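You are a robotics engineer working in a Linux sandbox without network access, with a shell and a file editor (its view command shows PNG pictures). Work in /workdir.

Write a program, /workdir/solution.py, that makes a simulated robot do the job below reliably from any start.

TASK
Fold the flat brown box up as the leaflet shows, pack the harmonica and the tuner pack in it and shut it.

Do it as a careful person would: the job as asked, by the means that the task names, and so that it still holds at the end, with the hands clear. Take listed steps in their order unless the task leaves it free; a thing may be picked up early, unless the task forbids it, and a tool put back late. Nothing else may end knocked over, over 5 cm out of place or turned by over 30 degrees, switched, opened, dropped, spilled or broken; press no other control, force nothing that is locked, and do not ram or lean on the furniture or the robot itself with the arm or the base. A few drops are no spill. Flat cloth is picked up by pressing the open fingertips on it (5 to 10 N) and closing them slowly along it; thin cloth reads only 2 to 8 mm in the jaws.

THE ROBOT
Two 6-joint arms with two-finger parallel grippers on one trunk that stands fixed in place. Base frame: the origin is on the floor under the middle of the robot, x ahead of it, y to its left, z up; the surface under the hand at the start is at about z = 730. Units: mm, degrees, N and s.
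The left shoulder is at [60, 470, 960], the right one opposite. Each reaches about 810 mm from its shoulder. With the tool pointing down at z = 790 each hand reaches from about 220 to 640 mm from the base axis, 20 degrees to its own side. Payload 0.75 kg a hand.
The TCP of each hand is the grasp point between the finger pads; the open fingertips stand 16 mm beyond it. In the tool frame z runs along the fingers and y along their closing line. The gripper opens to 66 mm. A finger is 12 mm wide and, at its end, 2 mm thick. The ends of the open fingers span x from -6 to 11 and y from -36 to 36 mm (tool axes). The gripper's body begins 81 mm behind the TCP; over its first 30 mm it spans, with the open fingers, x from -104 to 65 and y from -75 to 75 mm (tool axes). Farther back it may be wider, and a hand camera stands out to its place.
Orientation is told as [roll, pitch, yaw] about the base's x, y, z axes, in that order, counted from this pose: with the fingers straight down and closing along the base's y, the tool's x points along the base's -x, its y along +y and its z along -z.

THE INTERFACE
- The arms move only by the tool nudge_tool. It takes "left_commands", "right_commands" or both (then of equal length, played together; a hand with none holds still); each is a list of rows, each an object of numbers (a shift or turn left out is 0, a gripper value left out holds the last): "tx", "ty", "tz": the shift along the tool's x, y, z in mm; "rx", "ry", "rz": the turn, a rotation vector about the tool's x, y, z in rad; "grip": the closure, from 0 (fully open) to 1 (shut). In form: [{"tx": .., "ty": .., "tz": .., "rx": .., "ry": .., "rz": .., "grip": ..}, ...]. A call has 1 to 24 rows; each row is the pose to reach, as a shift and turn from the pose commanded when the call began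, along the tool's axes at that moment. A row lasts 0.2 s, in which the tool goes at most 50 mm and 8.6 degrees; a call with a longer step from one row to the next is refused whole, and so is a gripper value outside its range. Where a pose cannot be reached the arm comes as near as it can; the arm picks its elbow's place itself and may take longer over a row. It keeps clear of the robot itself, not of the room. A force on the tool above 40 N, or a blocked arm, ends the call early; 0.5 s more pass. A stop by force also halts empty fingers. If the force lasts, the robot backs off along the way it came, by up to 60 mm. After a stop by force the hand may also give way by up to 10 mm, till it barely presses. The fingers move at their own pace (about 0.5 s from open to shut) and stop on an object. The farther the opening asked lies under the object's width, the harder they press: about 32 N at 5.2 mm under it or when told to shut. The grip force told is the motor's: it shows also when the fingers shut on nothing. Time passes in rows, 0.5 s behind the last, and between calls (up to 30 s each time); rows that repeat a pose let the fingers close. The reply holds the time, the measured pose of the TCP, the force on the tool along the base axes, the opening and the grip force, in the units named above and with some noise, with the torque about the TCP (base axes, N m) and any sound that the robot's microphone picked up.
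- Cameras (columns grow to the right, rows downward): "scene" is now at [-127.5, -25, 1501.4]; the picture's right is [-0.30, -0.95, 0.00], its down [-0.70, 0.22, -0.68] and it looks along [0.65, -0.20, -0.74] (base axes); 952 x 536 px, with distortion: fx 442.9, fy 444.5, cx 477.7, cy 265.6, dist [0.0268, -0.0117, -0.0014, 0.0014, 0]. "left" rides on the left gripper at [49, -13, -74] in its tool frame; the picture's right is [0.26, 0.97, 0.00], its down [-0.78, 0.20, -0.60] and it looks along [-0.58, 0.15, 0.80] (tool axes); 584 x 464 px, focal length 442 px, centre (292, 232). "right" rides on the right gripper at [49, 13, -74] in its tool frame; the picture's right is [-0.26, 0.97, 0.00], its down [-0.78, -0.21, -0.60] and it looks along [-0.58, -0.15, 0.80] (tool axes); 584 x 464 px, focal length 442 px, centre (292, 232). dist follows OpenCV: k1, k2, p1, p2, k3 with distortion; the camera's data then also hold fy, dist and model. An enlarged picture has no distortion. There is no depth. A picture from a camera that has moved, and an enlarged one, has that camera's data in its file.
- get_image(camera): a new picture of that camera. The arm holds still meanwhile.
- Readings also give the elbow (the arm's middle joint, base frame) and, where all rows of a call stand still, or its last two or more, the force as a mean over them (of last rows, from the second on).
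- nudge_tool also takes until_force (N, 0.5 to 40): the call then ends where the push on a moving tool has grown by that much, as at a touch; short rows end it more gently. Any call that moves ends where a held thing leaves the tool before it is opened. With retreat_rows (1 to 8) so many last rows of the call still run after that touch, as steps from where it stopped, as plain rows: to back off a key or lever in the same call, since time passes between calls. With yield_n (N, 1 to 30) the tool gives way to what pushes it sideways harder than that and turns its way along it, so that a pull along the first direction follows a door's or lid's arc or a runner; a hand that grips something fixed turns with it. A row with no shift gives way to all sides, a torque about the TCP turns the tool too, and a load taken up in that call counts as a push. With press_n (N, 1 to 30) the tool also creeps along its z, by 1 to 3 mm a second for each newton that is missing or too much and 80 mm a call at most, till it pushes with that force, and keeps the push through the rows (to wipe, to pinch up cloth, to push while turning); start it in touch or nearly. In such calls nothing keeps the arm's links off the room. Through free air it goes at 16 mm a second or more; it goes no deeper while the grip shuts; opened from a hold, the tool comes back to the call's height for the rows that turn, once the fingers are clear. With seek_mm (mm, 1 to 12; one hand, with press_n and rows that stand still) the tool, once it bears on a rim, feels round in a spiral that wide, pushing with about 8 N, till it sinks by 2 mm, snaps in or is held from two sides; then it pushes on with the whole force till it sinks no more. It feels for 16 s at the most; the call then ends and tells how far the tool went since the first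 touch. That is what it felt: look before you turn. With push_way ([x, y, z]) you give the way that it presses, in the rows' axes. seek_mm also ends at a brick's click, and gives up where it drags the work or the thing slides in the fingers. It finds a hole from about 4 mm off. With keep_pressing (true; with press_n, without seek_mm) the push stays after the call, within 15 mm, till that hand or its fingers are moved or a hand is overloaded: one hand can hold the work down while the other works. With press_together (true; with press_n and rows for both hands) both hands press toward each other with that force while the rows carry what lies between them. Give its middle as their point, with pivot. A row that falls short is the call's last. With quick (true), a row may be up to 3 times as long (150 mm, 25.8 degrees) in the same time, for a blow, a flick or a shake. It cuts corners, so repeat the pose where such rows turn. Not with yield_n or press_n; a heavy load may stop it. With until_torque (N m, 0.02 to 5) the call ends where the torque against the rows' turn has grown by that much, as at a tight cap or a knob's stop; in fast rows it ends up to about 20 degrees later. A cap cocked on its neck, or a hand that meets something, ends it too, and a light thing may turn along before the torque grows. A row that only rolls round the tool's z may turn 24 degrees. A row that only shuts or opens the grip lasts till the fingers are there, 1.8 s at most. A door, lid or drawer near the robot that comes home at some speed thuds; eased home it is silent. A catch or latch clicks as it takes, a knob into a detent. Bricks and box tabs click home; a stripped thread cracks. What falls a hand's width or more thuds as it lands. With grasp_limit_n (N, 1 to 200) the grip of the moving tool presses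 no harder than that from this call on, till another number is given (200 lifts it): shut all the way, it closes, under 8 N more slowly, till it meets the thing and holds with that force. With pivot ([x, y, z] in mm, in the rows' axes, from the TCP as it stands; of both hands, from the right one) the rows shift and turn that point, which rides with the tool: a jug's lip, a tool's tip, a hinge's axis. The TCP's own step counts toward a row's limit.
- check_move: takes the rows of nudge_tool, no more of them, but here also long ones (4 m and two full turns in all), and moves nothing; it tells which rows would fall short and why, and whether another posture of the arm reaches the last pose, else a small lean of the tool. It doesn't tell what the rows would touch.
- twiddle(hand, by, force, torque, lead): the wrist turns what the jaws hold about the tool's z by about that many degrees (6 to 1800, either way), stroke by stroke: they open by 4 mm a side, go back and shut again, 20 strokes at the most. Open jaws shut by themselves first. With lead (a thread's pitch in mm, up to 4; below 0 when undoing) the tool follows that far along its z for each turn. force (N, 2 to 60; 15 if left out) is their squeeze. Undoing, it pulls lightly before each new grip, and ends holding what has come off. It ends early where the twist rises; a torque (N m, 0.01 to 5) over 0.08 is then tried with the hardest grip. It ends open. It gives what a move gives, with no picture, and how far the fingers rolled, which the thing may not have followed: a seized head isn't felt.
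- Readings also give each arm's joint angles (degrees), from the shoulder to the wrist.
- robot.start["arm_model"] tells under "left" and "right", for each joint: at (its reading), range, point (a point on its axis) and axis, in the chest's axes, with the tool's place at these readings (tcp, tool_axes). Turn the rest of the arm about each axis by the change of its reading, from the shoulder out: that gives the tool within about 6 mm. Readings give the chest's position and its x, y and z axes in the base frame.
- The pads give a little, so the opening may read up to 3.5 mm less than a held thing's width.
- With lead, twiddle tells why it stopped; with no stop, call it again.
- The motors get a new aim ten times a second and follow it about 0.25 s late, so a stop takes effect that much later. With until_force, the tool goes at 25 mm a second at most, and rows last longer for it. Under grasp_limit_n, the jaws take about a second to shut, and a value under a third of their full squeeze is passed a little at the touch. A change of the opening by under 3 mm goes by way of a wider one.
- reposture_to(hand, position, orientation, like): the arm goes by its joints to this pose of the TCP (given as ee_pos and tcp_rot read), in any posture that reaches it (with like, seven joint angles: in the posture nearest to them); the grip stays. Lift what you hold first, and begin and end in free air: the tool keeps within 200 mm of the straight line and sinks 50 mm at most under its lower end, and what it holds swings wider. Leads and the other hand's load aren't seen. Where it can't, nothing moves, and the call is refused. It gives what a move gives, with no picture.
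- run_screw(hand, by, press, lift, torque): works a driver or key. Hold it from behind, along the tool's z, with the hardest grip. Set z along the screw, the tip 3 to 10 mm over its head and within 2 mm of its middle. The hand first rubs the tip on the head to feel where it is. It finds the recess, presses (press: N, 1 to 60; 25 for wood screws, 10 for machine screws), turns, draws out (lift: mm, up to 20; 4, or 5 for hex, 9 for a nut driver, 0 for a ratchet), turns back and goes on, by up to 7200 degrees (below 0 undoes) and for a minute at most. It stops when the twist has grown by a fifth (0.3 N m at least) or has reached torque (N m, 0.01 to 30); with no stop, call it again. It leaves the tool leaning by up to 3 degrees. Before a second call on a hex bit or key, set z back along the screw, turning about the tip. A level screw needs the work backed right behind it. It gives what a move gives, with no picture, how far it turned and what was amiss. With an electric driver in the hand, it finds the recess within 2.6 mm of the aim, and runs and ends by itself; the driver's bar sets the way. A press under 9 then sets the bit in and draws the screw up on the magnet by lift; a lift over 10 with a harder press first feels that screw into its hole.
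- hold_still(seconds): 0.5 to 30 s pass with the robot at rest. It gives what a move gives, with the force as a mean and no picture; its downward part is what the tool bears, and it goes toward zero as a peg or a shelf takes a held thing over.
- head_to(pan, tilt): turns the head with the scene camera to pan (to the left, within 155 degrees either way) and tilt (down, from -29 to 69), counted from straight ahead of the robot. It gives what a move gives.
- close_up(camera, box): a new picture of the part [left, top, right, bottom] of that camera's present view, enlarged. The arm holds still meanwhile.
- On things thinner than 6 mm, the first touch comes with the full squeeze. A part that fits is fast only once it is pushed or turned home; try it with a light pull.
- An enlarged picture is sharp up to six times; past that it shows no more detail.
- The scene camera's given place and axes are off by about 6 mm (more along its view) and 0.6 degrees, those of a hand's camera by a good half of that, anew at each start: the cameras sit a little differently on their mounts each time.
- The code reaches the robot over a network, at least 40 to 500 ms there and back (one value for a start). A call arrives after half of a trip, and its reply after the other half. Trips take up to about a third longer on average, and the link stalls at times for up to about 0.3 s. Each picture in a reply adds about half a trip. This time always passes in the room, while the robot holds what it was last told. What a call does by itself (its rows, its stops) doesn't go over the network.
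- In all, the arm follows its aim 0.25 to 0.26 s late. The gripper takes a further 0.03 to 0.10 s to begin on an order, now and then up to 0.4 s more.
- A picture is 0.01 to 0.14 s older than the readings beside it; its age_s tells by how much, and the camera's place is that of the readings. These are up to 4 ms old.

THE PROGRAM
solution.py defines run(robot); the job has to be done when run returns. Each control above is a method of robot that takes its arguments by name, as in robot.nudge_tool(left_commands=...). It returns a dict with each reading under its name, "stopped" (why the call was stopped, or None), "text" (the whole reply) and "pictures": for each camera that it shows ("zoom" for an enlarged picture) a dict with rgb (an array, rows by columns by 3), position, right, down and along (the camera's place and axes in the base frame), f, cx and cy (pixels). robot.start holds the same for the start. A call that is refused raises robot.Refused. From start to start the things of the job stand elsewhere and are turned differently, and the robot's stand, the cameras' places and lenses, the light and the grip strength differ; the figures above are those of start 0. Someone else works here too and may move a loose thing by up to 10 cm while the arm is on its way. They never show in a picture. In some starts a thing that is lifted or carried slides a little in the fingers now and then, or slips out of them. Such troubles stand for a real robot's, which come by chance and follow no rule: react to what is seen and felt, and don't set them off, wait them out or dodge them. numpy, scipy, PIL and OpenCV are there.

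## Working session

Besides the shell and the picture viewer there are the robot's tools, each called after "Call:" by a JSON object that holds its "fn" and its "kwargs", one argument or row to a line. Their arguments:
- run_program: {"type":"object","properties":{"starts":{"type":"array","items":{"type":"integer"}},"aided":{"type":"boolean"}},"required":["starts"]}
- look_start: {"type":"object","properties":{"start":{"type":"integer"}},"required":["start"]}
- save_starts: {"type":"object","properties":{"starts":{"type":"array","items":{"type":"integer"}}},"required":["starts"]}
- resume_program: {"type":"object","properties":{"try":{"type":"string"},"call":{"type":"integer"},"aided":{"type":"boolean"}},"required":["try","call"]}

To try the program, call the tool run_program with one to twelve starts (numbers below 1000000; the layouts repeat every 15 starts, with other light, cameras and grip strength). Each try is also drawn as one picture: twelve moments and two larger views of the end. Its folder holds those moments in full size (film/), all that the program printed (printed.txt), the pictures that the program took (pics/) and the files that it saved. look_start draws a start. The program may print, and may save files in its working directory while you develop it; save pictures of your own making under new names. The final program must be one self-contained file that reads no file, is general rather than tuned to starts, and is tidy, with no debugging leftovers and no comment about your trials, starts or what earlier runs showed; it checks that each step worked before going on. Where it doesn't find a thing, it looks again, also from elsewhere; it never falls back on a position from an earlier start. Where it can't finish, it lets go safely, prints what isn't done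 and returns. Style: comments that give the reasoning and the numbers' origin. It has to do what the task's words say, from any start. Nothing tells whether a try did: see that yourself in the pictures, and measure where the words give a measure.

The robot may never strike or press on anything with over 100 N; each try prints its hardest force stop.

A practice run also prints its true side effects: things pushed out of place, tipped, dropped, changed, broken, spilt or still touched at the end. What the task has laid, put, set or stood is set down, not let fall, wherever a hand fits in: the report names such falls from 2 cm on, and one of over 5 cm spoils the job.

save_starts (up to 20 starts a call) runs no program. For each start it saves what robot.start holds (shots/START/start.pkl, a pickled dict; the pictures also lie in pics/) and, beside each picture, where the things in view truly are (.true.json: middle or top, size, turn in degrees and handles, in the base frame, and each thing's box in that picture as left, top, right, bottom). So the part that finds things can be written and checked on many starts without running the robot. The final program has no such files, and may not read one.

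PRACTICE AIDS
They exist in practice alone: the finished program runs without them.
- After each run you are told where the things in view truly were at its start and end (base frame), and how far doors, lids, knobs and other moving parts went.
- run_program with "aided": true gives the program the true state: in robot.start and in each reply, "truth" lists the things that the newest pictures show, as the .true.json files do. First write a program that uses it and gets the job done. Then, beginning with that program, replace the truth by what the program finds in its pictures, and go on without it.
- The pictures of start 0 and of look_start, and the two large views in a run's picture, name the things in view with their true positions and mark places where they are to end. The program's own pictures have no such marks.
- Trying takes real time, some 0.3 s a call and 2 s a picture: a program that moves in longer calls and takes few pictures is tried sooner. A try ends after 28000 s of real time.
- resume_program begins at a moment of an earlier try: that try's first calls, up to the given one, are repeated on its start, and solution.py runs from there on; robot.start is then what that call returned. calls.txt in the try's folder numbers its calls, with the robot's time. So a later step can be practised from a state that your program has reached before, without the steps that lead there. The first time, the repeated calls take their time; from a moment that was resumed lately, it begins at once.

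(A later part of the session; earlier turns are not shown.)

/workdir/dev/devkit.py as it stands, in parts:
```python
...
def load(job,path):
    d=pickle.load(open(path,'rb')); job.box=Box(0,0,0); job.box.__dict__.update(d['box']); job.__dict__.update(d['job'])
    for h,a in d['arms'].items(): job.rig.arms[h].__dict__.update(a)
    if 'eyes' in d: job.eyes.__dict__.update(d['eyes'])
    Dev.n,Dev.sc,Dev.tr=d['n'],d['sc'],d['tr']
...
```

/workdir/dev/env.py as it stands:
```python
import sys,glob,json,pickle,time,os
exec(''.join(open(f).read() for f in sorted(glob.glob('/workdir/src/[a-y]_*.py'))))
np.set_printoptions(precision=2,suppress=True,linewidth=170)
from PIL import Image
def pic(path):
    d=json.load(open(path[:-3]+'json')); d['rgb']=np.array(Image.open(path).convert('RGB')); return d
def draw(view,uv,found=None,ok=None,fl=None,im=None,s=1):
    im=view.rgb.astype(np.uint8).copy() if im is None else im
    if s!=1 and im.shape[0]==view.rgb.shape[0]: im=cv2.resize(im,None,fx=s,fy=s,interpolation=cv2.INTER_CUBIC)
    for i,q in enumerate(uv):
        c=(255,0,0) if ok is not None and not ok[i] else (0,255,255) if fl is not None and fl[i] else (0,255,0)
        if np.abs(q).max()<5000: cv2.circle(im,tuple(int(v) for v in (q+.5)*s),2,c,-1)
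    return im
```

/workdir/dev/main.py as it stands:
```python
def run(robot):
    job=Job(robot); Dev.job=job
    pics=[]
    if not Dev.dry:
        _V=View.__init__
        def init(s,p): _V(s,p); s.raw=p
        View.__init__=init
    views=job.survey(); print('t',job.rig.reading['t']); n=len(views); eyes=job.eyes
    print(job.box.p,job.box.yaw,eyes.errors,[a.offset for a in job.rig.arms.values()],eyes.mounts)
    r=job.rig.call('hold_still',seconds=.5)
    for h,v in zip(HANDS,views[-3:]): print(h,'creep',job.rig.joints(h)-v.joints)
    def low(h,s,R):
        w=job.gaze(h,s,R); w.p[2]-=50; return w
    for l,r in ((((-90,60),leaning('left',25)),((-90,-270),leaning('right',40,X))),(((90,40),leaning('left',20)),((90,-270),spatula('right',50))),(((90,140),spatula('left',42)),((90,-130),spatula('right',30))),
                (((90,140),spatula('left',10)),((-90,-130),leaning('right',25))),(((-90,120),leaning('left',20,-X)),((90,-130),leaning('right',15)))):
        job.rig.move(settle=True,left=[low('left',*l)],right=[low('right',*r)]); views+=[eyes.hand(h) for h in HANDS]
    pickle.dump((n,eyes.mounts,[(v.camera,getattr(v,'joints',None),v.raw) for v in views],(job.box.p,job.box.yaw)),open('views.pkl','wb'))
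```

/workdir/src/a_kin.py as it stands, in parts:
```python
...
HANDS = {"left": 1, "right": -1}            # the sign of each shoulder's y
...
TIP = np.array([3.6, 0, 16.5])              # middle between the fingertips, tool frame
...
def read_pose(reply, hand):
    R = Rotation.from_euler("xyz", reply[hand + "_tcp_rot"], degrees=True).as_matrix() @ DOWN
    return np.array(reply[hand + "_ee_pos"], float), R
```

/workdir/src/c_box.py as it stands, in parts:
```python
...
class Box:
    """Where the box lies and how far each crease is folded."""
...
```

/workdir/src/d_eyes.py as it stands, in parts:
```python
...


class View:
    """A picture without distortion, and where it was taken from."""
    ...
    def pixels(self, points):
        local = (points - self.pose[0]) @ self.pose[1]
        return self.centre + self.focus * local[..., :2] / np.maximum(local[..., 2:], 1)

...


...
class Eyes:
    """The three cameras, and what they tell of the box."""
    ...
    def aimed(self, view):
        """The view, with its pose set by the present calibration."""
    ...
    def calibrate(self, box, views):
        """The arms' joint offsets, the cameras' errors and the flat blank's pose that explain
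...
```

```bash
cd /workdir && cat > /tmp/m.py <<'E'
exec(open('/workdir/dev/env.py').read())
np.set_printoptions(precision=4)
for h in HANDS:
    P=[];RR=[]
    for k in range(15):
        st=pickle.load(open(f'shots/{k}/start.pkl','rb')); p,R=read_pose(st,h); v=View(st['pictures'][h]); P.append(R.T@(v.given[0]-p)); RR.append(R.T@v.given[1])
    print(h,np.mean(P,0),np.std(P,0),'\n',np.mean(RR,0).T,np.std(RR,0).max())
E
python3 /tmp/m.py
cat > dev/val.py <<'E'
exec(open('/workdir/dev/env.py').read())
class R0: pass
def mk(mounts):
    e=Eyes.__new__(Eyes); e.rig=R0(); e.rig.arms={h:R0() for h in HANDS}
    for a in e.rig.arms.values(): a.offset=np.zeros(6)
    e.errors={c:np.zeros(6) for c in('scene',*HANDS)}; e.mounts=mounts; return e
for run in sys.argv[1:]:
    n,mounts,raw,(bp,yaw)=pickle.load(open(run+'/views.pkl','rb')); V=[]
    for c,q,p in raw: v=View(p); v.camera,v.joints=c,q; V.append(v)
    def tips(e,box): return np.array([box.R.T@(e.aimed(v).tool[0]+v.tool[1]@TIP-box.p) for v in V if v.camera!='scene'])
    e=mk(mounts); b=Box(*bp[:2],yaw); t0=time.time(); ag=e.calibrate(b,V[:n]); T1=tips(e,b); print(run,'agree %.2f t %.1f'%(ag,time.time()-t0),[int(m[5].sum()) for m in e.matches])
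    e2=mk(mounts); b2=Box(*bp[:2],yaw); ag=e2.calibrate(b2,V); T2=tips(e2,b2)
    # each picture on its own, from the full model
    own=[]
    for v,on,pieces,nrm,found,seen in e2.matches:
        if on or v.camera=='scene': continue
        base=e2.aimed(v).pose; P=b2.p+pieces[0]@b2.R.T; loc=base[1].T@(v.tool[0]+v.tool[1]@TIP-base[0])
        def mi(x): v.pose=moved(base,x); return dot(v.pixels(P)-found,nrm)[seen]
        x=solve(mi,np.zeros(6),np.zeros(6),np.array([3,3,3,.6,.6,.6]),.6); mi(x); own.append(b2.R.T@(v.pose[0]+v.pose[1]@loc-b2.p))
    own=np.array(own); np.set_printoptions(precision=1)
    for i,h in enumerate(HANDS):
        a,c=(T1-own)[n-1+i::2],(T2-own)[n-1+i::2]
        print(' ',h,'few: mean',a.mean(0),'sd',a.std(0),'max',np.abs(a).max(0),'| all: mean',c.mean(0),'sd',c.std(0))
E
python3 dev/val.py runs/037_start*
```

```text
left [ 48.5765 -12.7097 -74.5641] [0.2754 0.2718 0.3468] 
 [[ 0.256   0.9667 -0.    ]
 [-0.7756  0.2054 -0.5968]
 [-0.5769  0.1528  0.8024]] 0.0011584074617558527
right [ 48.4708  12.7702 -73.7464] [0.2851 0.3013 0.1739] 
 [[-0.2561  0.9666 -0.0003]
 [-0.7754 -0.2056 -0.597 ]
 [-0.5772 -0.1527  0.8022]] 0.0010020126111333345
runs/037_start0 agree 1.00 t 1.8 [40, 18, 37, 12, 26, 17, 90, 17, 36, 13, 25, 24, 105, 24, 24, 18, 159]
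  left few: mean [ 0.6 -0.1  0.1] sd [0.5 0.4 0.5] max [1.1 0.7 0.9] | all: mean [ 0.2 -0.1  0. ] sd [0.4 0.4 0.4]
  right few: mean [ 0.2  0.7 -0.8] sd [0.4 0.4 0.9] max [0.7 1.  2.3] | all: mean [ 0.1  0.3 -0.3] sd [0.5 0.5 0.7]
runs/037_start5 agree 0.82 t 2.1 [49, 12, 43, 12, 28, 12, 74, 21, 35, 19, 25, 24, 119, 23, 30, 17, 39]
  left few: mean [ 0.8 -0.3  0.9] sd [0.6 0.8 0.5] max [1.5 1.4 1.7] | all: mean [-0.1 -0.2 -0.1] sd [0.6 0.6 0.7]
  right few: mean [0.4 0.2 0.5] sd [0.7 0.5 0.4] max [1.4 0.9 0.9] | all: mean [0.4 0.3 0.2] sd [0.7 0.5 0.3]
runs/037_start9 agree 1.00 t 1.9 [39, 12, 41, 12, 26, 15, 83, 24, 35, 19, 25, 24, 108, 22, 26, 17, 152]
  left few: mean [ 0.2 -0.   0.3] sd [0.3 0.4 0.5] max [0.6 0.7 0.8] | all: mean [0.3 0.5 0.3] sd [0.5 0.2 0.4]
  right few: mean [1.6 0.2 0.8] sd [0.9 0.5 0.7] max [3.1 1.  1.7] | all: mean [0.9 0.4 0.1] sd [0.5 0.4 0.7]
```

```bash
cd /workdir && ls && wc -l src/* dev/*.py dev/*.sh && cat dev/build.sh && cat src/a_kin.py src/b_motion.py
```

```text
dev
pics
runs
shots
solution.py
src
start0
   107 src/a_kin.py
   137 src/b_motion.py
   120 src/c_box.py
   286 src/d_eyes.py
   525 src/e_job.py
    44 dev/ba0.py
    72 dev/devkit.py
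   123 dev/dry.py
     7 dev/drymain.py
    21 dev/e1.py
    24 dev/e2.py
    30 dev/e3.py
    45 dev/e4.py
    19 dev/e5.py
    13 dev/env.py
    17 dev/fing.py
    26 dev/fing2.py
    14 dev/fitcal.py
    46 dev/fitmodel.py
    45 dev/head.py
    22 dev/kin.py
    57 dev/lib0.py
    94 dev/lib1.py
    17 dev/main.py
    20 dev/main_keep.py
    11 dev/mont.py
     4 dev/setup0.py
    18 dev/u.py
    23 dev/val.py
    62 dev/vis.py
     1 dev/build.sh
  2050 total
cd /workdir; cat src/[a-y]_*.py dev/devkit.py dev/head.py dev/main.py > solution.py
import re

import cv2
import numpy as np
from scipy.ndimage import gaussian_filter1d, map_coordinates
from scipy.optimize import least_squares
from scipy.spatial.transform import Rotation

# --------------------------------------------------------------------------- arms

HANDS = {"left": 1, "right": -1}            # the sign of each shoulder's y
X, Y, Z = np.eye(3)
DOWN = np.diag([-1.0, 1.0, -1.0])           # tool axes at roll = pitch = yaw = 0
FLANGE = np.array([[0, 0, 1.0], [0, 1, 0], [-1, 0, 0]])
# Link lengths as in robot.start["arm_model"].
UPPER_ARM, FOREARM, HAND = np.array([60.0, 0, 300]), 300.0, 199.8
TIP = np.array([3.6, 0, 16.5])              # middle between the fingertips, tool frame
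OPEN = 66.0
REACH = 575.0       # shoulder to wrist; at 585 the shoulder joint is at its stop


class Trouble(Exception):
    """A step that did not work and cannot be mended."""


def turn(axis, degrees):
    return cv2.Rodrigues(np.radians(degrees) * np.asarray(axis, float))[0]


def rotvec(R):
    return Rotation.from_matrix(R).as_rotvec()


def spin(i, radians):
    """Rotation about coordinate axis i; much quicker than the general form."""
    c, s, j, k = np.cos(radians), np.sin(radians), (i + 1) % 3, (i + 2) % 3
    R = np.eye(3)
    R[j, j], R[k, k], R[k, j], R[j, k] = c, c, s, -s
    return R


def shoulder(hand):
    return np.array([60.1, 470.0 * HANDS[hand] - 0.1, 960.0])


def forward(hand, q):
    """TCP position and axes at joint angles q, with a point on and the axis of each joint."""
    s, q = -HANDS[hand], np.radians(q)
    p, R, points, axes = shoulder(hand), np.eye(3), [], []
    chain = ((2, s, q[0], 0 * X), (1, 1, q[1], UPPER_ARM), (1, 1, q[2] - np.pi / 2, FOREARM * X),
             (0, s, q[3], 0 * X), (1, 1, q[4], 0 * X), (0, s, q[5], HAND * X))
    for i, sign, angle, link in chain:
        points.append(p)
        axes.append(R[:, i] * sign)
        R = R @ spin(i, angle * sign)
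        p = p + R @ link
    return p, R @ FLANGE, np.array(points), np.array(axes)


def inverse(hand, p, R):
    """Joint angles for a TCP pose (elbow up, wrist bent down), or None out of reach."""
    s, w = -HANDS[hand], p - HAND * R[:, 2] - shoulder(hand)
    waist, d, upper = np.arctan2(w[1], w[0]), np.linalg.norm(w), np.linalg.norm(UPPER_ARM)
    if d >= upper + FOREARM:
        return None
    up = np.arctan2(np.hypot(w[0], w[1]), w[2]) - np.arccos((upper**2 + d**2 - FOREARM**2) / (2 * upper * d))
    bend = np.pi - np.arccos((upper**2 + FOREARM**2 - d**2) / (2 * upper * FOREARM))
    lift = up - np.arctan2(UPPER_ARM[0], UPPER_ARM[2])
    M = (spin(2, waist) @ spin(1, up + bend - np.pi / 2)).T @ R @ FLANGE.T
    return np.degrees([s * waist, lift, up + bend - lift, s * np.arctan2(M[1, 0], -M[2, 0]),
                       np.arccos(np.clip(M[0, 0], -1, 1)), s * np.arctan2(M[0, 1], M[0, 2])])


def aim(fingers, closing):
    """Tool axes with the fingers along one direction and the closing line nearest another."""
    z = np.asarray(fingers, float) / np.linalg.norm(fingers)
    y = np.asarray(closing, float) - z * (z @ closing)
    y /= np.linalg.norm(y)
    return np.stack([np.cross(y, z), y, z], 1)


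def leaning(hand, tilt, closing=None):
    """Fingers down, tilted along y away from the hand's shoulder. By default they close
    along x, with the bulky camera bracket on the upper side."""
    s, t = HANDS[hand], np.radians(tilt)
    return aim([0, -s * np.sin(t), -np.cos(t)], s * X if closing is None else closing)


def reaching(hand, x, tilt):
    """As leaning, but pointing outward at the ends of the working range: near the robot that
    keeps the gripper off the arms' mounting plate, far from it it gives reach."""
    k = np.clip((x - 400) / 150, -1, 1)
    return turn(Z, HANDS[hand] * k * 20) @ turn(Y, -k * 10) @ leaning(hand, tilt)


def spatula(hand, tilt, yaw=0.0):
    """Leaning with one finger under the other: the lower one (its tool y has the sign of
    HANDS[hand]) is a ramp that slides under a panel. The camera bracket points away from
    the robot; the other way round the wrist's roll would be at its stop."""
    s, t = HANDS[hand], np.radians(tilt)
    return turn(Z, s * yaw) @ leaning(hand, tilt, np.array([0, np.cos(t), -s * np.sin(t)]))


def read_pose(reply, hand):
    R = Rotation.from_euler("xyz", reply[hand + "_tcp_rot"], degrees=True).as_matrix() @ DOWN
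    return np.array(reply[hand + "_ee_pos"], float), R

# Each joint acts as a spring behind a band of dry friction. Both were measured from the
# readings: how far a joint trails its order when moving, and how it yields to a push.
TRAIL = np.array([0.08, 0.85, 0.25, 0.18, 0.15, 0.18])      # degrees
STIFFNESS = np.array([1.2, 4.8, 3.7, 1.2, 1.8, 0.3])        # N m per degree
FAST, SLOW = 40.0, 10.0                                     # mm per row of 0.2 s


class Way:
    """A waypoint: fingertip place and tool axes in the base frame, the opening (None keeps
    it), the force the tool is to exert there, the pace to it and rows to rest there."""

    def __init__(self, p, R, gap=None, force=(0, 0, 0), pace=FAST, rest=0):
        self.p, self.R, self.force = np.array(p, float), R, np.array(force, float)
        self.gap, self.pace, self.rest = gap, pace, rest


class Arm:
    """Turns true fingertip poses into orders for one soft, miscalibrated arm."""

    def __init__(self, hand, reply):
        self.hand = hand
        self.offset = np.zeros(6)       # true joint angles minus read ones
        self.sag = np.zeros(6)          # what the order has to lead the reading by, at rest
        self.heading = np.zeros(6)      # which side of its friction band each joint is on
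        self.gap = OPEN
        self.adopt(reply)

    def adopt(self, reply):
        """Take the measured pose as the ordered one, as the robot does after a stop."""
        self.order = read_pose(reply, self.hand)
        self.q = inverse(self.hand, *self.order)
        self.force = np.zeros(3)

    def tip(self, q=None):
        p, R = forward(self.hand, (self.q if q is None else q) + self.offset)[:2]
        return p + R @ TIP, R

    def plan(self, ways):
        """One (joints, opening, force) for each row along the waypoints."""
        rows, (p, R), force, gap = [], self.tip(), self.force, self.gap
        for w in ways:
            spun, to_gap = rotvec(R.T @ w.R), gap if w.gap is None else w.gap
            n = int(np.ceil(max(1, np.linalg.norm(w.p - p) / w.pace, np.degrees(np.linalg.norm(spun)) / 7.5,
                                np.linalg.norm(w.force - force) / 6) - 1e-6))
            for f in list(np.arange(1, n + 1) / n) + [1.0] * w.rest:
                axes = R @ Rotation.from_rotvec(spun * f).as_matrix()
                q = inverse(self.hand, p + (w.p - p) * f - axes @ TIP, axes)
                if q is None:
                    raise Trouble("a place is out of the %s hand's reach" % self.hand)
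                rows.append((q - self.offset, gap + (to_gap - gap) * f, force + (w.force - force) * f))
            p, R, force, gap = w.p, w.R, w.force, to_gap
        return rows

    def advance(self, q, gap, force):
        """The order that brings the joints to q while the fingertip exerts the force."""
        self.heading = np.clip(self.heading + (q - self.q) / 0.1, -1, 1)
        self.q, self.gap, self.force = q, gap, force
        p, R, points, axes = forward(self.hand, q)
        torque = np.cross(axes, p + R @ TIP - points) @ force / 1000
        return forward(self.hand, q + self.sag + TRAIL * self.heading + torque / STIFFNESS)[:2] + (gap,)


class Rig:
    """The robot with both arms."""

    def __init__(self, robot):
        self.robot, self.reading = robot, robot.start
        self.arms = {hand: Arm(hand, robot.start) for hand in HANDS}

    def call(self, name, **arguments):
        reply = getattr(self.robot, name)(**arguments)
        if "left_ee_pos" in reply:
            self.reading = reply
        return reply

    def joints(self, hand):
        return inverse(hand, *read_pose(self.reading, hand))

    def tip(self, hand):
        """Where the fingertips truly are."""
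        return self.arms[hand].tip(self.joints(hand))

    def gap(self, hand):
        return self.reading[hand + "_finger_gap"]

    def move(self, settle=False, carrying=False, **ways):
        """Play the waypoints given for each hand together. With settle the hands end in
        free air, and what they fall short by there is added to later orders."""
        plans = {hand: self.arms[hand].plan(w) for hand, w in ways.items()}
        rows = [{hand: self.arms[hand].advance(*plan[min(i, len(plan) - 1)]) for hand, plan in plans.items()}
                for i in range(max(map(len, plans.values())))]
        while rows:
            rows = self.divided(rows)
            stop = self.send(rows[:24])
            if not stop:
                rows = rows[24:]
                continue
            # The robot takes card that slides between the open fingers for a lost load.
            row = re.search(r"row (\d+).*held thing left", stop)
            if row and not carrying:
                rows = rows[int(row.group(1)) - (len(rows) > 1 and int(row.group(1)) > 1):]
                continue
            for hand in plans:
                self.arms[hand].adopt(self.reading)
            raise Trouble(stop)
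        if settle:
            for hand in plans:
                arm = self.arms[hand]
                arm.sag = arm.sag + 0.8 * (arm.q - self.joints(hand))

    def divided(self, rows):
        """The rows with steps put in where one would exceed the 50 mm or 8.6 degrees allowed."""
        last, out = {hand: self.arms[hand].order for hand in rows[0]}, []
        for new in rows:
            shift = {hand: new[hand][0] - last[hand][0] for hand in new}
            spun = {hand: rotvec(last[hand][1].T @ new[hand][1]) for hand in new}
            n = 1 + int(max(max(np.linalg.norm(shift[hand]) / 49, np.degrees(np.linalg.norm(spun[hand])) / 8.4)
                            for hand in new))
            out += [{hand: (last[hand][0] + shift[hand] * f,
                            last[hand][1] @ Rotation.from_rotvec(spun[hand] * f).as_matrix(), new[hand][2])
                     for hand in new} for f in np.arange(1, n + 1) / n]
            last = new
        return out

    def send(self, rows):
        """One call of the robot; returns why it was stopped, if it was."""
        commands = {}
        for hand in rows[0]:
            p0, R0 = self.arms[hand].order
            commands[hand + "_commands"] = [
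                dict(zip(("tx", "ty", "tz", "rx", "ry", "rz", "grip"),
                         map(float, np.r_[R0.T @ (p - p0), rotvec(R0.T @ R), np.clip(1 - gap / OPEN, 0, 1)])))
                for p, R, gap in (row[hand] for row in rows)]
        reply = self.call("nudge_tool", **commands)
        for hand in rows[0]:
            self.arms[hand].order = read_pose(reply, hand) if reply["stopped"] else rows[-1][hand][:2]
        return reply["stopped"]
```

```bash
cd /workdir && cat src/c_box.py src/d_eyes.py
```

```text
# ---------------------------------------------------------------------------- the box
# The box frame has its origin under the middle of the floor, y towards the front wall and
# z up. All sizes were measured in pictures of the flat blank.

BOARD_TOP, BOARD_THICK, CARD = 738.0, 8.0, 3.0


def mirrored(half):
    return half + [(-x, y) for x, y in half[::-1]]


def make_panels():
    """name: (parent, outward direction, distance of the crease from the middle, flat outline)"""
    panels = {
        "floor": (None, None, 0, mirrored([(86.5, -81.5), (86.5, 81.5)])),
        "front": ("floor", Y, 81.5, mirrored([(86.5, 81.5), (87.8, 85), (87.8, 134.5)])),
        "top": ("front", Y, 134.5, mirrored([(83.8, 134.5), (83.8, 141.2)])),
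        "inner": ("top", Y, 141.2, mirrored([(83.8, 141.2), (81, 192), (65.5, 192), (63.8, 195),
                                             (32, 195), (30.3, 192)])),
        "back": ("floor", -Y, 81.5, mirrored([(86.4, -134.7), (86.4, -81.5)])),
        "lid": ("back", -Y, 134.7, mirrored([(82.3, -287.7), (82.3, -134.7)])),
        "flap": ("lid", -Y, 287.7, mirrored([(66, -332.3), (77, -287.7)])),
    }
    ear = [(89.6, 78.3), (137.6, 78.3), (137.6, 118), (127.5, 137.8), (89.6, 137.8)]
    wing = [(82.3, -281), (127, -263.8), (127, -190.3), (118, -173), (109, -160), (100, -150),
            (90.7, -143), (82.3, -141)]
    for s in (1, -1):
        for name, parent, outward, crease, outline in (
                ("side", "floor", s * X, 86.5, [(86.5, -78.3), (139.3, -78.3), (139.3, 78.3), (86.5, 78.3)]),
                ("front ear", ("side", s), Y, 78.3, ear),
                ("back ear", ("side", s), -Y, 78.3, [(x, -y) for x, y in ear[::-1]]),
                ("wing", "lid", s * X, 82.3, wing)):
            panels[name, s] = (parent, outward, crease, [(s * x, y) for x, y in outline[::s]])
    return panels


PANELS = make_panels()


def inside(outline, points):
    """Which of the points lie within the outline."""
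    a = np.array(outline, float)
    b = np.roll(a, -1, 0)
    x, y = points[:, :1], points[:, 1:2]
    crosses = (a[:, 1] > y) != (b[:, 1] > y)
    at = a[:, 0] + (y - a[:, 1]) * (b[:, 0] - a[:, 0]) / np.where(crosses, b[:, 1] - a[:, 1], 1)
    return (crosses & (x < at)).sum(1) % 2 == 1


def finger(which, gap):
    """Points on the last 48 mm of a finger (which: the sign of its tool y), from TIP.
    It tapers on all four sides, as measured in pictures."""
    depth, across = (a.ravel() for a in np.meshgrid(np.arange(0, 48.1, 0.5), np.linspace(0, 1, 5)))
    x = (-5.1 - 0.376 * depth) * (1 - across) + (5.1 + 0.298 * depth) * across
    return np.concatenate([np.stack([x, which * (gap / 2 + y), -depth], 1)
                           for y in (0.107 * depth, 1.8 + 0.46 * depth)])


class Box:
    """Where the box lies and how far each crease is folded."""

    def __init__(self, x, y, yaw):
        self.put(x, y, yaw)
        self.angles = dict.fromkeys(PANELS, 0.0)
        self.folded = None, None

    def put(self, x, y, yaw):
        self.p, self.yaw, self.R = np.array([x, y, BOARD_TOP]), yaw, turn(Z, yaw)

    def fold(self, name, angles=()):
        """Rotation and shift that take a panel from the flat blank into the box frame."""
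        parent, outward, crease, _ = PANELS[name]
        if parent is None:
            return np.eye(3), np.zeros(3)
        R0, p0 = self.fold(parent, angles)
        R = turn(np.cross(outward, Z), dict(angles).get(name, self.angles[name]))
        hinge = outward * crease + Z * CARD / 2
        return R0 @ R, p0 + R0 @ (hinge - R @ hinge)

    def folds(self):
        """The rotations and the shifts of all panels."""
        key = tuple(self.angles.values())
        if self.folded[0] != key:
            self.folded = key, [np.array(a) for a in zip(*map(self.fold, PANELS))]
        return self.folded[1]

    def way(self, p, R, gap=None, force=(0, 0, 0), **how):
        """A waypoint given in the box frame."""
        return Way(self.p + self.R @ np.asarray(p, float), self.R @ R, gap, self.R @ np.asarray(force, float), **how)


def touching(name, placed, spot, R, gap, which):
    """TIP's place at which a finger, its tip over a spot of the flat blank, just touches the
    outer face of that panel, placed as given. A finger that slants meets the panel's edge
    before its tip meets the face, which this takes into account. which = 0 is both fingers."""
    Rp, pp = placed
    local = Rp.T @ R
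    tip = np.array([*spot, 0.0]) - local @ (Y * which * gap / 2)
    points = tip + np.concatenate([finger(w, gap) for w in ([which] if which else [1, -1])]) @ local.T
    over = inside(PANELS[name][3], points)
    return pp + Rp @ (tip - Z * (points[over, 2].max() if over.any() else 0))


def hooking(name, placed, depth, R, gap, which):
    """TIP's place, in the cross-section square to a panel's crease, at which a finger that
    comes from outside meets the panel with its tip that far below the free edge."""
    (Rp, pp), (_, outward, crease, outline) = placed, PANELS[name]
    end = max(np.array(outline) @ outward[:2])
    section = [outward * end + Z * z for z in np.arange(0, CARD + 0.1, 0.5)]
    section = pp + np.array(section + [outward * r for r in np.arange(crease, end, 0.5)]) @ Rp.T
    points = finger(which, gap) @ R.T
    z = section[0, 2] - depth - points[:, 2].min()
    level = np.abs(section[:, 2:] - z - points[:, 2]) < 0.5
    return outward * ((section @ outward)[:, None] - points @ outward)[level].max() + Z * z


def lowest(R, gap):
    """How far the fingers reach below TIP."""
    return -min((finger(w, gap) @ R.T)[:, 2].min() for w in (1, -1))


# ---------------------------------------------------------------------------- seeing

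FLUTE = 8.5         # pitch of the corrugation, which shows as dashes on edges cut across it


def unit(vectors):
    return vectors / (np.linalg.norm(vectors, axis=-1, keepdims=True) + 1e-9)


def dot(a, b):
    return (a * b).sum(-1)


class View:
    """A picture without distortion, and where it was taken from."""

    def __init__(self, picture):
        self.rgb = picture["rgb"].astype(np.float32)
        self.focus = np.array([picture["f"], picture.get("fy", picture["f"])])
        self.centre = np.array([picture["cx"], picture["cy"]]) - 0.5
        u, _, v = np.linalg.svd(np.stack([picture[k] for k in ("right", "down", "along")], 1))
        self.given = self.pose = np.array(picture["position"], float), u @ v
        # Brown card stands out from the grey board and arms in any light.
        card = cv2.GaussianBlur(self.rgb[..., 0] - 0.5 * self.rgb[..., 2], (0, 0), 0.7)
        self.card = card / np.percentile(card, 90)

    def pixels(self, points):
        local = (points - self.pose[0]) @ self.pose[1]
        return self.centre + self.focus * local[..., :2] / np.maximum(local[..., 2:], 1)

    def scale(self, point):
        """Pixels to the millimetre at a point."""
        return self.focus[0] / np.linalg.norm(point - self.pose[0])

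    def at(self, pixels, image):
        """Values at pixels; NaN outside the picture."""
        return map_coordinates(image, [pixels[..., 1], pixels[..., 0]], order=1, cval=np.nan)

    def project(self, points, extents, outward):
        """Pieces of edge as they lie in the picture: middles, extents and outward normals."""
        uv = self.pixels(points)
        along = self.pixels(points + extents / 2) - self.pixels(points - extents / 2)
        normal = unit(along[:, ::-1] * [1, -1])
        return uv, along, normal * np.sign(dot(self.pixels(points + outward) - uv, normal))[:, None]

    def likeness(self, uv, along, normal, fluted, reach, blur):
        """How much each piece looks like its kind of edge, at offsets along its normal. A rim
        is a drop from card to something dark; a fluted edge is a band that flickers."""
        offsets = np.arange(-reach - 4 * blur, reach + 4 * blur + 0.1, 0.5)
        patch = self.at(uv[:, None, None] + offsets[:, None, None] * normal[:, None, None]
                        + (np.arange(12)[:, None] - 5.5) / 8 * along[:, None, None], self.card)

        def smooth(profile, times=1, order=0):
            return gaussian_filter1d(profile, 2 * blur * times, axis=1, order=order, truncate=3 / times ** 0.5)

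        flicker = np.abs(patch[..., 4:] - patch[..., :-4]).mean(2)
        value = np.where(fluted[:, None], 4 * (smooth(flicker) - smooth(flicker, 3)),
                         -5 * blur * smooth(patch.mean(2), order=1)) / (smooth(patch.mean(2)) + 0.1)
        keep = np.abs(offsets) <= reach
        return offsets[keep], np.nan_to_num(value[:, keep])

    def find(self, uv, along, normal, fluted, reach, blur=1.2):
        """The pixels at which the pieces are found, and which of them are."""
        offsets, value = self.likeness(uv, along, normal, fluted, reach, blur)
        best = np.argmax(np.minimum(value, 0.5 + 0.2 * value) * (1 - 0.4 * (offsets / reach) ** 2), 1)
        k = np.clip(best, 1, len(offsets) - 2)
        a, b, c = (value[np.arange(len(k)), k + i] for i in (-1, 0, 1))
        shift = offsets[k] + 0.25 * np.clip((a - c) / np.minimum(a - 2 * b + c, -1e-6), -2, 2)
        return uv + shift[:, None] * normal, (b > 0.3) & (k == best)

    def best_of(self, uv, normal, blur):
        """Which of many placings (rows of uv) of rims with these normals fits best."""
        level = cv2.GaussianBlur(np.clip(self.card, 0, 0.7), (0, 0), blur)
        slope = np.pad(np.stack(np.gradient(level)[::-1], -1) * blur, ((1, 1), (1, 1), (0, 0)))
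        u, v = (np.clip(uv[..., i] + 1.5, 0, slope.shape[1 - i] - 1).astype(int) for i in (0, 1))
        return np.argmin(np.maximum(dot(slope[v, u], normal), -0.13).sum(-1))


def cut_up(a, b, length):
    """Middles and extents of the pieces of a line that keep clear of its ends."""
    n, step = int(np.linalg.norm(b - a) / length - 0.3), unit(b - a) * length
    return [((a + b) / 2 + (i - (n - 1) / 2) * step, step) for i in range(n)]


def make_pieces():
    """The outlines of the flat panels in pieces: panel, middle, extent, outward normal and
    whether the piece is a crease."""
    pieces = []
    for k, (*_, outline) in enumerate(PANELS.values()):
        corners = np.c_[outline, np.full(len(outline), CARD / 2)]
        for a, b in zip(corners, np.roll(corners, -1, 0)):
            for middle, extent in cut_up(a, b, FLUTE):
                out = np.cross(unit(extent), Z)
                out = -out if inside(outline, middle[None] + out / 2)[0] else out
                crease = any(inside(other, middle[None] + out / 2)[0] for *_, other in PANELS.values())
                pieces.append((k, middle, extent, out, crease))
    return map(np.array, zip(*pieces))


class Outline:
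    """The pieces of the box's edges that show from a place, if no arm is in the way."""

    PANEL, MIDDLE, EXTENT, OUT, CREASE = make_pieces()

    def __init__(self, box, eye, names=PANELS, flutes=True):
        R, p = box.folds()
        eye = box.R.T @ (eye - box.p)
        eyes = np.einsum("kji,kj->ki", R, eye - p)         # the eye as each flat panel sees it
        mine = np.isin(self.PANEL, [k for k, name in enumerate(PANELS) if name in names])
        panel, middle, extent, out, crease = (a[mine] for a in (self.PANEL, self.MIDDLE, self.EXTENT, self.OUT, self.CREASE))
        ray = unit(eyes[panel] - middle)
        side = unit(np.cross(extent, ray))
        side *= np.sign(dot(side, out) + 1e-9)[:, None]
        facing = (np.abs(out[:, 0]) > 0.5) & ~crease & (dot(ray, out) > 0)
        fluted = facing & (dot(ray, out) > 0.45) & flutes
        middle = middle + side * CARD / 2 * np.where(crease, 1, np.abs(side[:, 2]) * ~facing)[:, None]

        def covered(points, beyond):
            """Whether the ray to each point meets a panel before it, or that far beyond."""
            points, hit = np.einsum("kij,kj->ki", R[panel], points) + p[panel], False
            for k, (*_, outline) in enumerate(PANELS.values()):
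                local = (points - p[k]) @ R[k]
                back = unit(eyes[k] - local)
                t = (CARD / 2 - local[:, 2]) / np.where(np.abs(back[:, 2]) > 1e-6, back[:, 2], 1e-6)
                hit = hit | (t > -beyond) & (panel != k) & inside(outline, local + t[:, None] * back)
            return hit

        rim = ~covered(middle + 2 * side, 500) & ~covered(middle + 5 * side, 500)
        keep = ~covered(middle, -4) & (fluted | rim) & (np.abs(dot(unit(extent), ray)) < 0.9)
        self.panel, self.fluted = panel[keep], fluted[keep]
        self.flat = middle[keep], extent[keep], side[keep]

    def pieces(self, box):
        """Middles, extents and outward normals in the base frame."""
        R, p = box.folds()
        middle, extent, side = (np.einsum("kij,kj->ki", (box.R @ R)[self.panel], a) for a in self.flat)
        return middle + p[self.panel] @ box.R.T + box.p, extent, side


def solve(misses, x, prior, spread, scale):
    """Parameters near a prior that make the misses (pixels) small; those far above the scale
    count little, as they come from other things' edges."""
    def costs(x):
        miss = misses(x)
        return np.r_[np.sign(miss) * scale * np.sqrt(np.log1p((miss / scale) ** 2)), (x - prior) / spread]
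    return least_squares(costs, x, x_scale=spread, max_nfev=12).x


def moved(pose, error):
    """A pose shifted (mm) and turned (degrees) in its own axes."""
    return pose[0] + pose[1] @ error[:3], pose[1] @ turn(error[3:], 1)


def finger_rims():
    """Pieces of the open fingers' ends and near edges as a hand's camera sees them (tool
    frame, measured in pictures). Here the dark side is the inner one."""
    pieces = []
    for w in (1, -1):
        corner = TIP + [4.8, w * 33.1, -0.6]
        for line, inward in ((-8.4 * X, w * Y - Z), (np.array([5.3, w * 8.9, -24]), w * Y - X)):
            pieces += [(*piece, inward) for piece in cut_up(corner, corner + line, np.linalg.norm(line) / 6.5)]
    return [np.array(a) for a in zip(*pieces)]


def grid(*axes):
    return np.stack(np.meshgrid(*axes), -1).reshape(-1, len(axes))


class Eyes:
    """The three cameras, and what they tell of the box."""

    def __init__(self, rig):
        self.rig, self.mounts = rig, {}
        self.errors = {camera: np.zeros(6) for camera in ("scene", *HANDS)}
        rig.call("head_to", pan=0, tilt=52)
        self.whole = View(rig.call("get_image", camera="scene")["pictures"]["scene"])

    def aimed(self, view):
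        """The view, with its pose set by the present calibration."""
        pose = view.given
        if view.camera in HANDS:
            view.tool = p, R = forward(view.camera, view.joints + self.rig.arms[view.camera].offset)[:2]
            pose = p + R @ self.mounts[view.camera][0], R @ self.mounts[view.camera][1]
        view.pose = moved(pose, self.errors[view.camera])
        return view

    def scene(self, points, margin=40):
        """An enlarged picture that shows the points and a margin (mm) round them."""
        uv = self.whole.pixels(np.concatenate([points + margin * X + margin * Y, points - margin * X - margin * Y]))
        size = self.whole.card.shape[::-1]
        box = np.r_[np.clip(uv.min(0), 0, size), np.clip(uv.max(0), 0, size)].astype(int).tolist()
        view = View(self.rig.call("close_up", camera="scene", box=box)["pictures"]["zoom"])
        view.camera = "scene"
        return self.aimed(view)

    def around(self, box, margin=40):
        R, p = box.folds()
        corners = np.concatenate([np.c_[panel[3], np.zeros(len(panel[3]))] @ R[k].T + p[k]
                                  for k, panel in enumerate(PANELS.values())])
        return self.scene(box.p + corners @ box.R.T, margin)

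    def hand(self, hand):
        """A picture from a hand at rest. The camera's given place tells the joints' angles."""
        view = View(self.rig.call("get_image", camera=hand)["pictures"][hand])
        if hand not in self.mounts:
            p, R = read_pose(self.rig.reading, hand)
            self.mounts[hand] = R.T @ (view.given[0] - p), R.T @ view.given[1]
        R = view.given[1] @ self.mounts[hand][1].T
        view.camera, view.joints = hand, inverse(hand, view.given[0] - R @ self.mounts[hand][0], R)
        return self.aimed(view)

    def search(self, view, box, names, shift, spin_by):
        """Put the box where its rims fit best, within a shift (mm) and a turn (degrees)."""
        points, extents, outward = (a[::2] for a in Outline(box, view.pose[0], names, False).pieces(box))
        normal, steps = view.project(points, extents, outward)[2], np.arange(-shift, shift + 1, 8.0)
        tries = grid(steps, steps, np.arange(-spin_by, spin_by + 1, 3.0))
        arm, angle = points - box.p, np.radians(tries[:, 2:])[..., None]
        placed = (points + arm * [1, 1, 0] * (np.cos(angle) - 1) + np.cross(Z, arm) * np.sin(angle)
                  + (tries * [1, 1, 0])[:, None])
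        dx, dy, by = tries[view.best_of(view.pixels(placed), normal, 5 * view.scale(box.p))]
        box.put(box.p[0] + dx, box.p[1] + dy, box.yaw + by)

    def fit(self, view, box, names, free=(), fixed=False):
        """Refine the box's pose, unless it is fixed, and the angles of the free creases, on
        the edges of the named panels. Returns how many pieces of edge bear that out."""
        def place(x):
            box.put(*x[:3])
            box.angles.update(zip(free, x[3:]))

        def misses(x):
            place(x)
            return dot(view.pixels(outline.pieces(box)[0]) - found, normal)[seen]

        x = prior = np.array([*box.p[:2], box.yaw, *(box.angles[name] for name in free)])
        spread, scale = np.r_[np.array([5, 5, 2.5]) * (0.002 if fixed else 1), [6] * len(free)], view.scale(box.p)
        for reach in (9, 5, 2.5, 2):
            outline = Outline(box, view.pose[0], names)
            uv, along, normal = view.project(*outline.pieces(box))
            found, seen = view.find(uv, along, normal, outline.fluted, reach * scale, 0.8 * scale)
            x = solve(misses, x, prior, spread, reach * scale / 4)
            place(x)
        return int((np.abs(misses(x)) < 0.9 * scale).sum())

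    def calibrate(self, box, views):
        """The arms' joint offsets, the cameras' errors and the flat blank's pose that explain
        all pictures of it. The fingers in a hand's pictures tie its camera to the tool.
        Returns the share of edges that agree, for the camera that does worst."""
        rims = finger_rims()

        def place(x):
            box.put(*x[:3])
            self.errors["scene"] = x[3:9]
            for hand, (offset, error) in zip(HANDS, x[9:].reshape(2, 2, 6)):
                self.rig.arms[hand].offset, self.errors[hand] = offset, error
            for view in views:
                self.aimed(view)

        def in_base(view, on_hand, pieces):
            p, R = view.tool if on_hand else (box.p, box.R)
            return p + pieces[0] @ R.T, pieces[1] @ R.T, pieces[2] @ R.T

        def misses(x, cameras=self.errors):
            place(x)
            return np.concatenate([dot(view.pixels(in_base(view, on_hand, pieces)[0]) - found, normal)[seen]
                                   for view, on_hand, pieces, normal, found, seen in matches if view.camera in cameras])

        # The spreads are the errors that the robot's description owns up to.
        x = prior = np.r_[box.p[:2], box.yaw, np.zeros(30)]
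        spread = np.r_[20, 20, 2, 6, 6, 9, [0.6] * 3, ([1.2] * 6 + [3.5] * 3 + [0.35] * 3) * 2]
        shifts = np.arange(-72, 73, 6)
        for step, reach in enumerate((12, 8, 4, 2.5)):
            place(x)
            matches = []
            for view in views:
                blank = Outline(box, view.pose[0], flutes=False).flat
                for on_hand, pieces in [(False, blank)] + [(True, rims)] * (view.camera in HANDS):
                    uv, along, normal = view.project(*in_base(view, on_hand, pieces))
                    if step == 0 and view.camera in HANDS:
                        tries = grid(shifts / 2, shifts / 2, [0]) if on_hand else grid(shifts, shifts, np.radians([-5, -2.5, 0, 2.5, 5]))
                        placed = uv + tries[:, None, :2] + tries[:, 2:, None] * (uv - view.centre)[:, ::-1] * [-1, 1]
                        uv = placed[view.best_of(placed, normal, 5)]
                    matches.append((view, on_hand, pieces, normal, *view.find(uv, along, normal, np.zeros(len(uv), bool), reach)))
            x = solve(misses, x, prior, spread, reach / 4)
        self.matches = matches
        return min(np.mean(np.abs(misses(x, [camera])) < 1.5) for camera in self.errors)
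```

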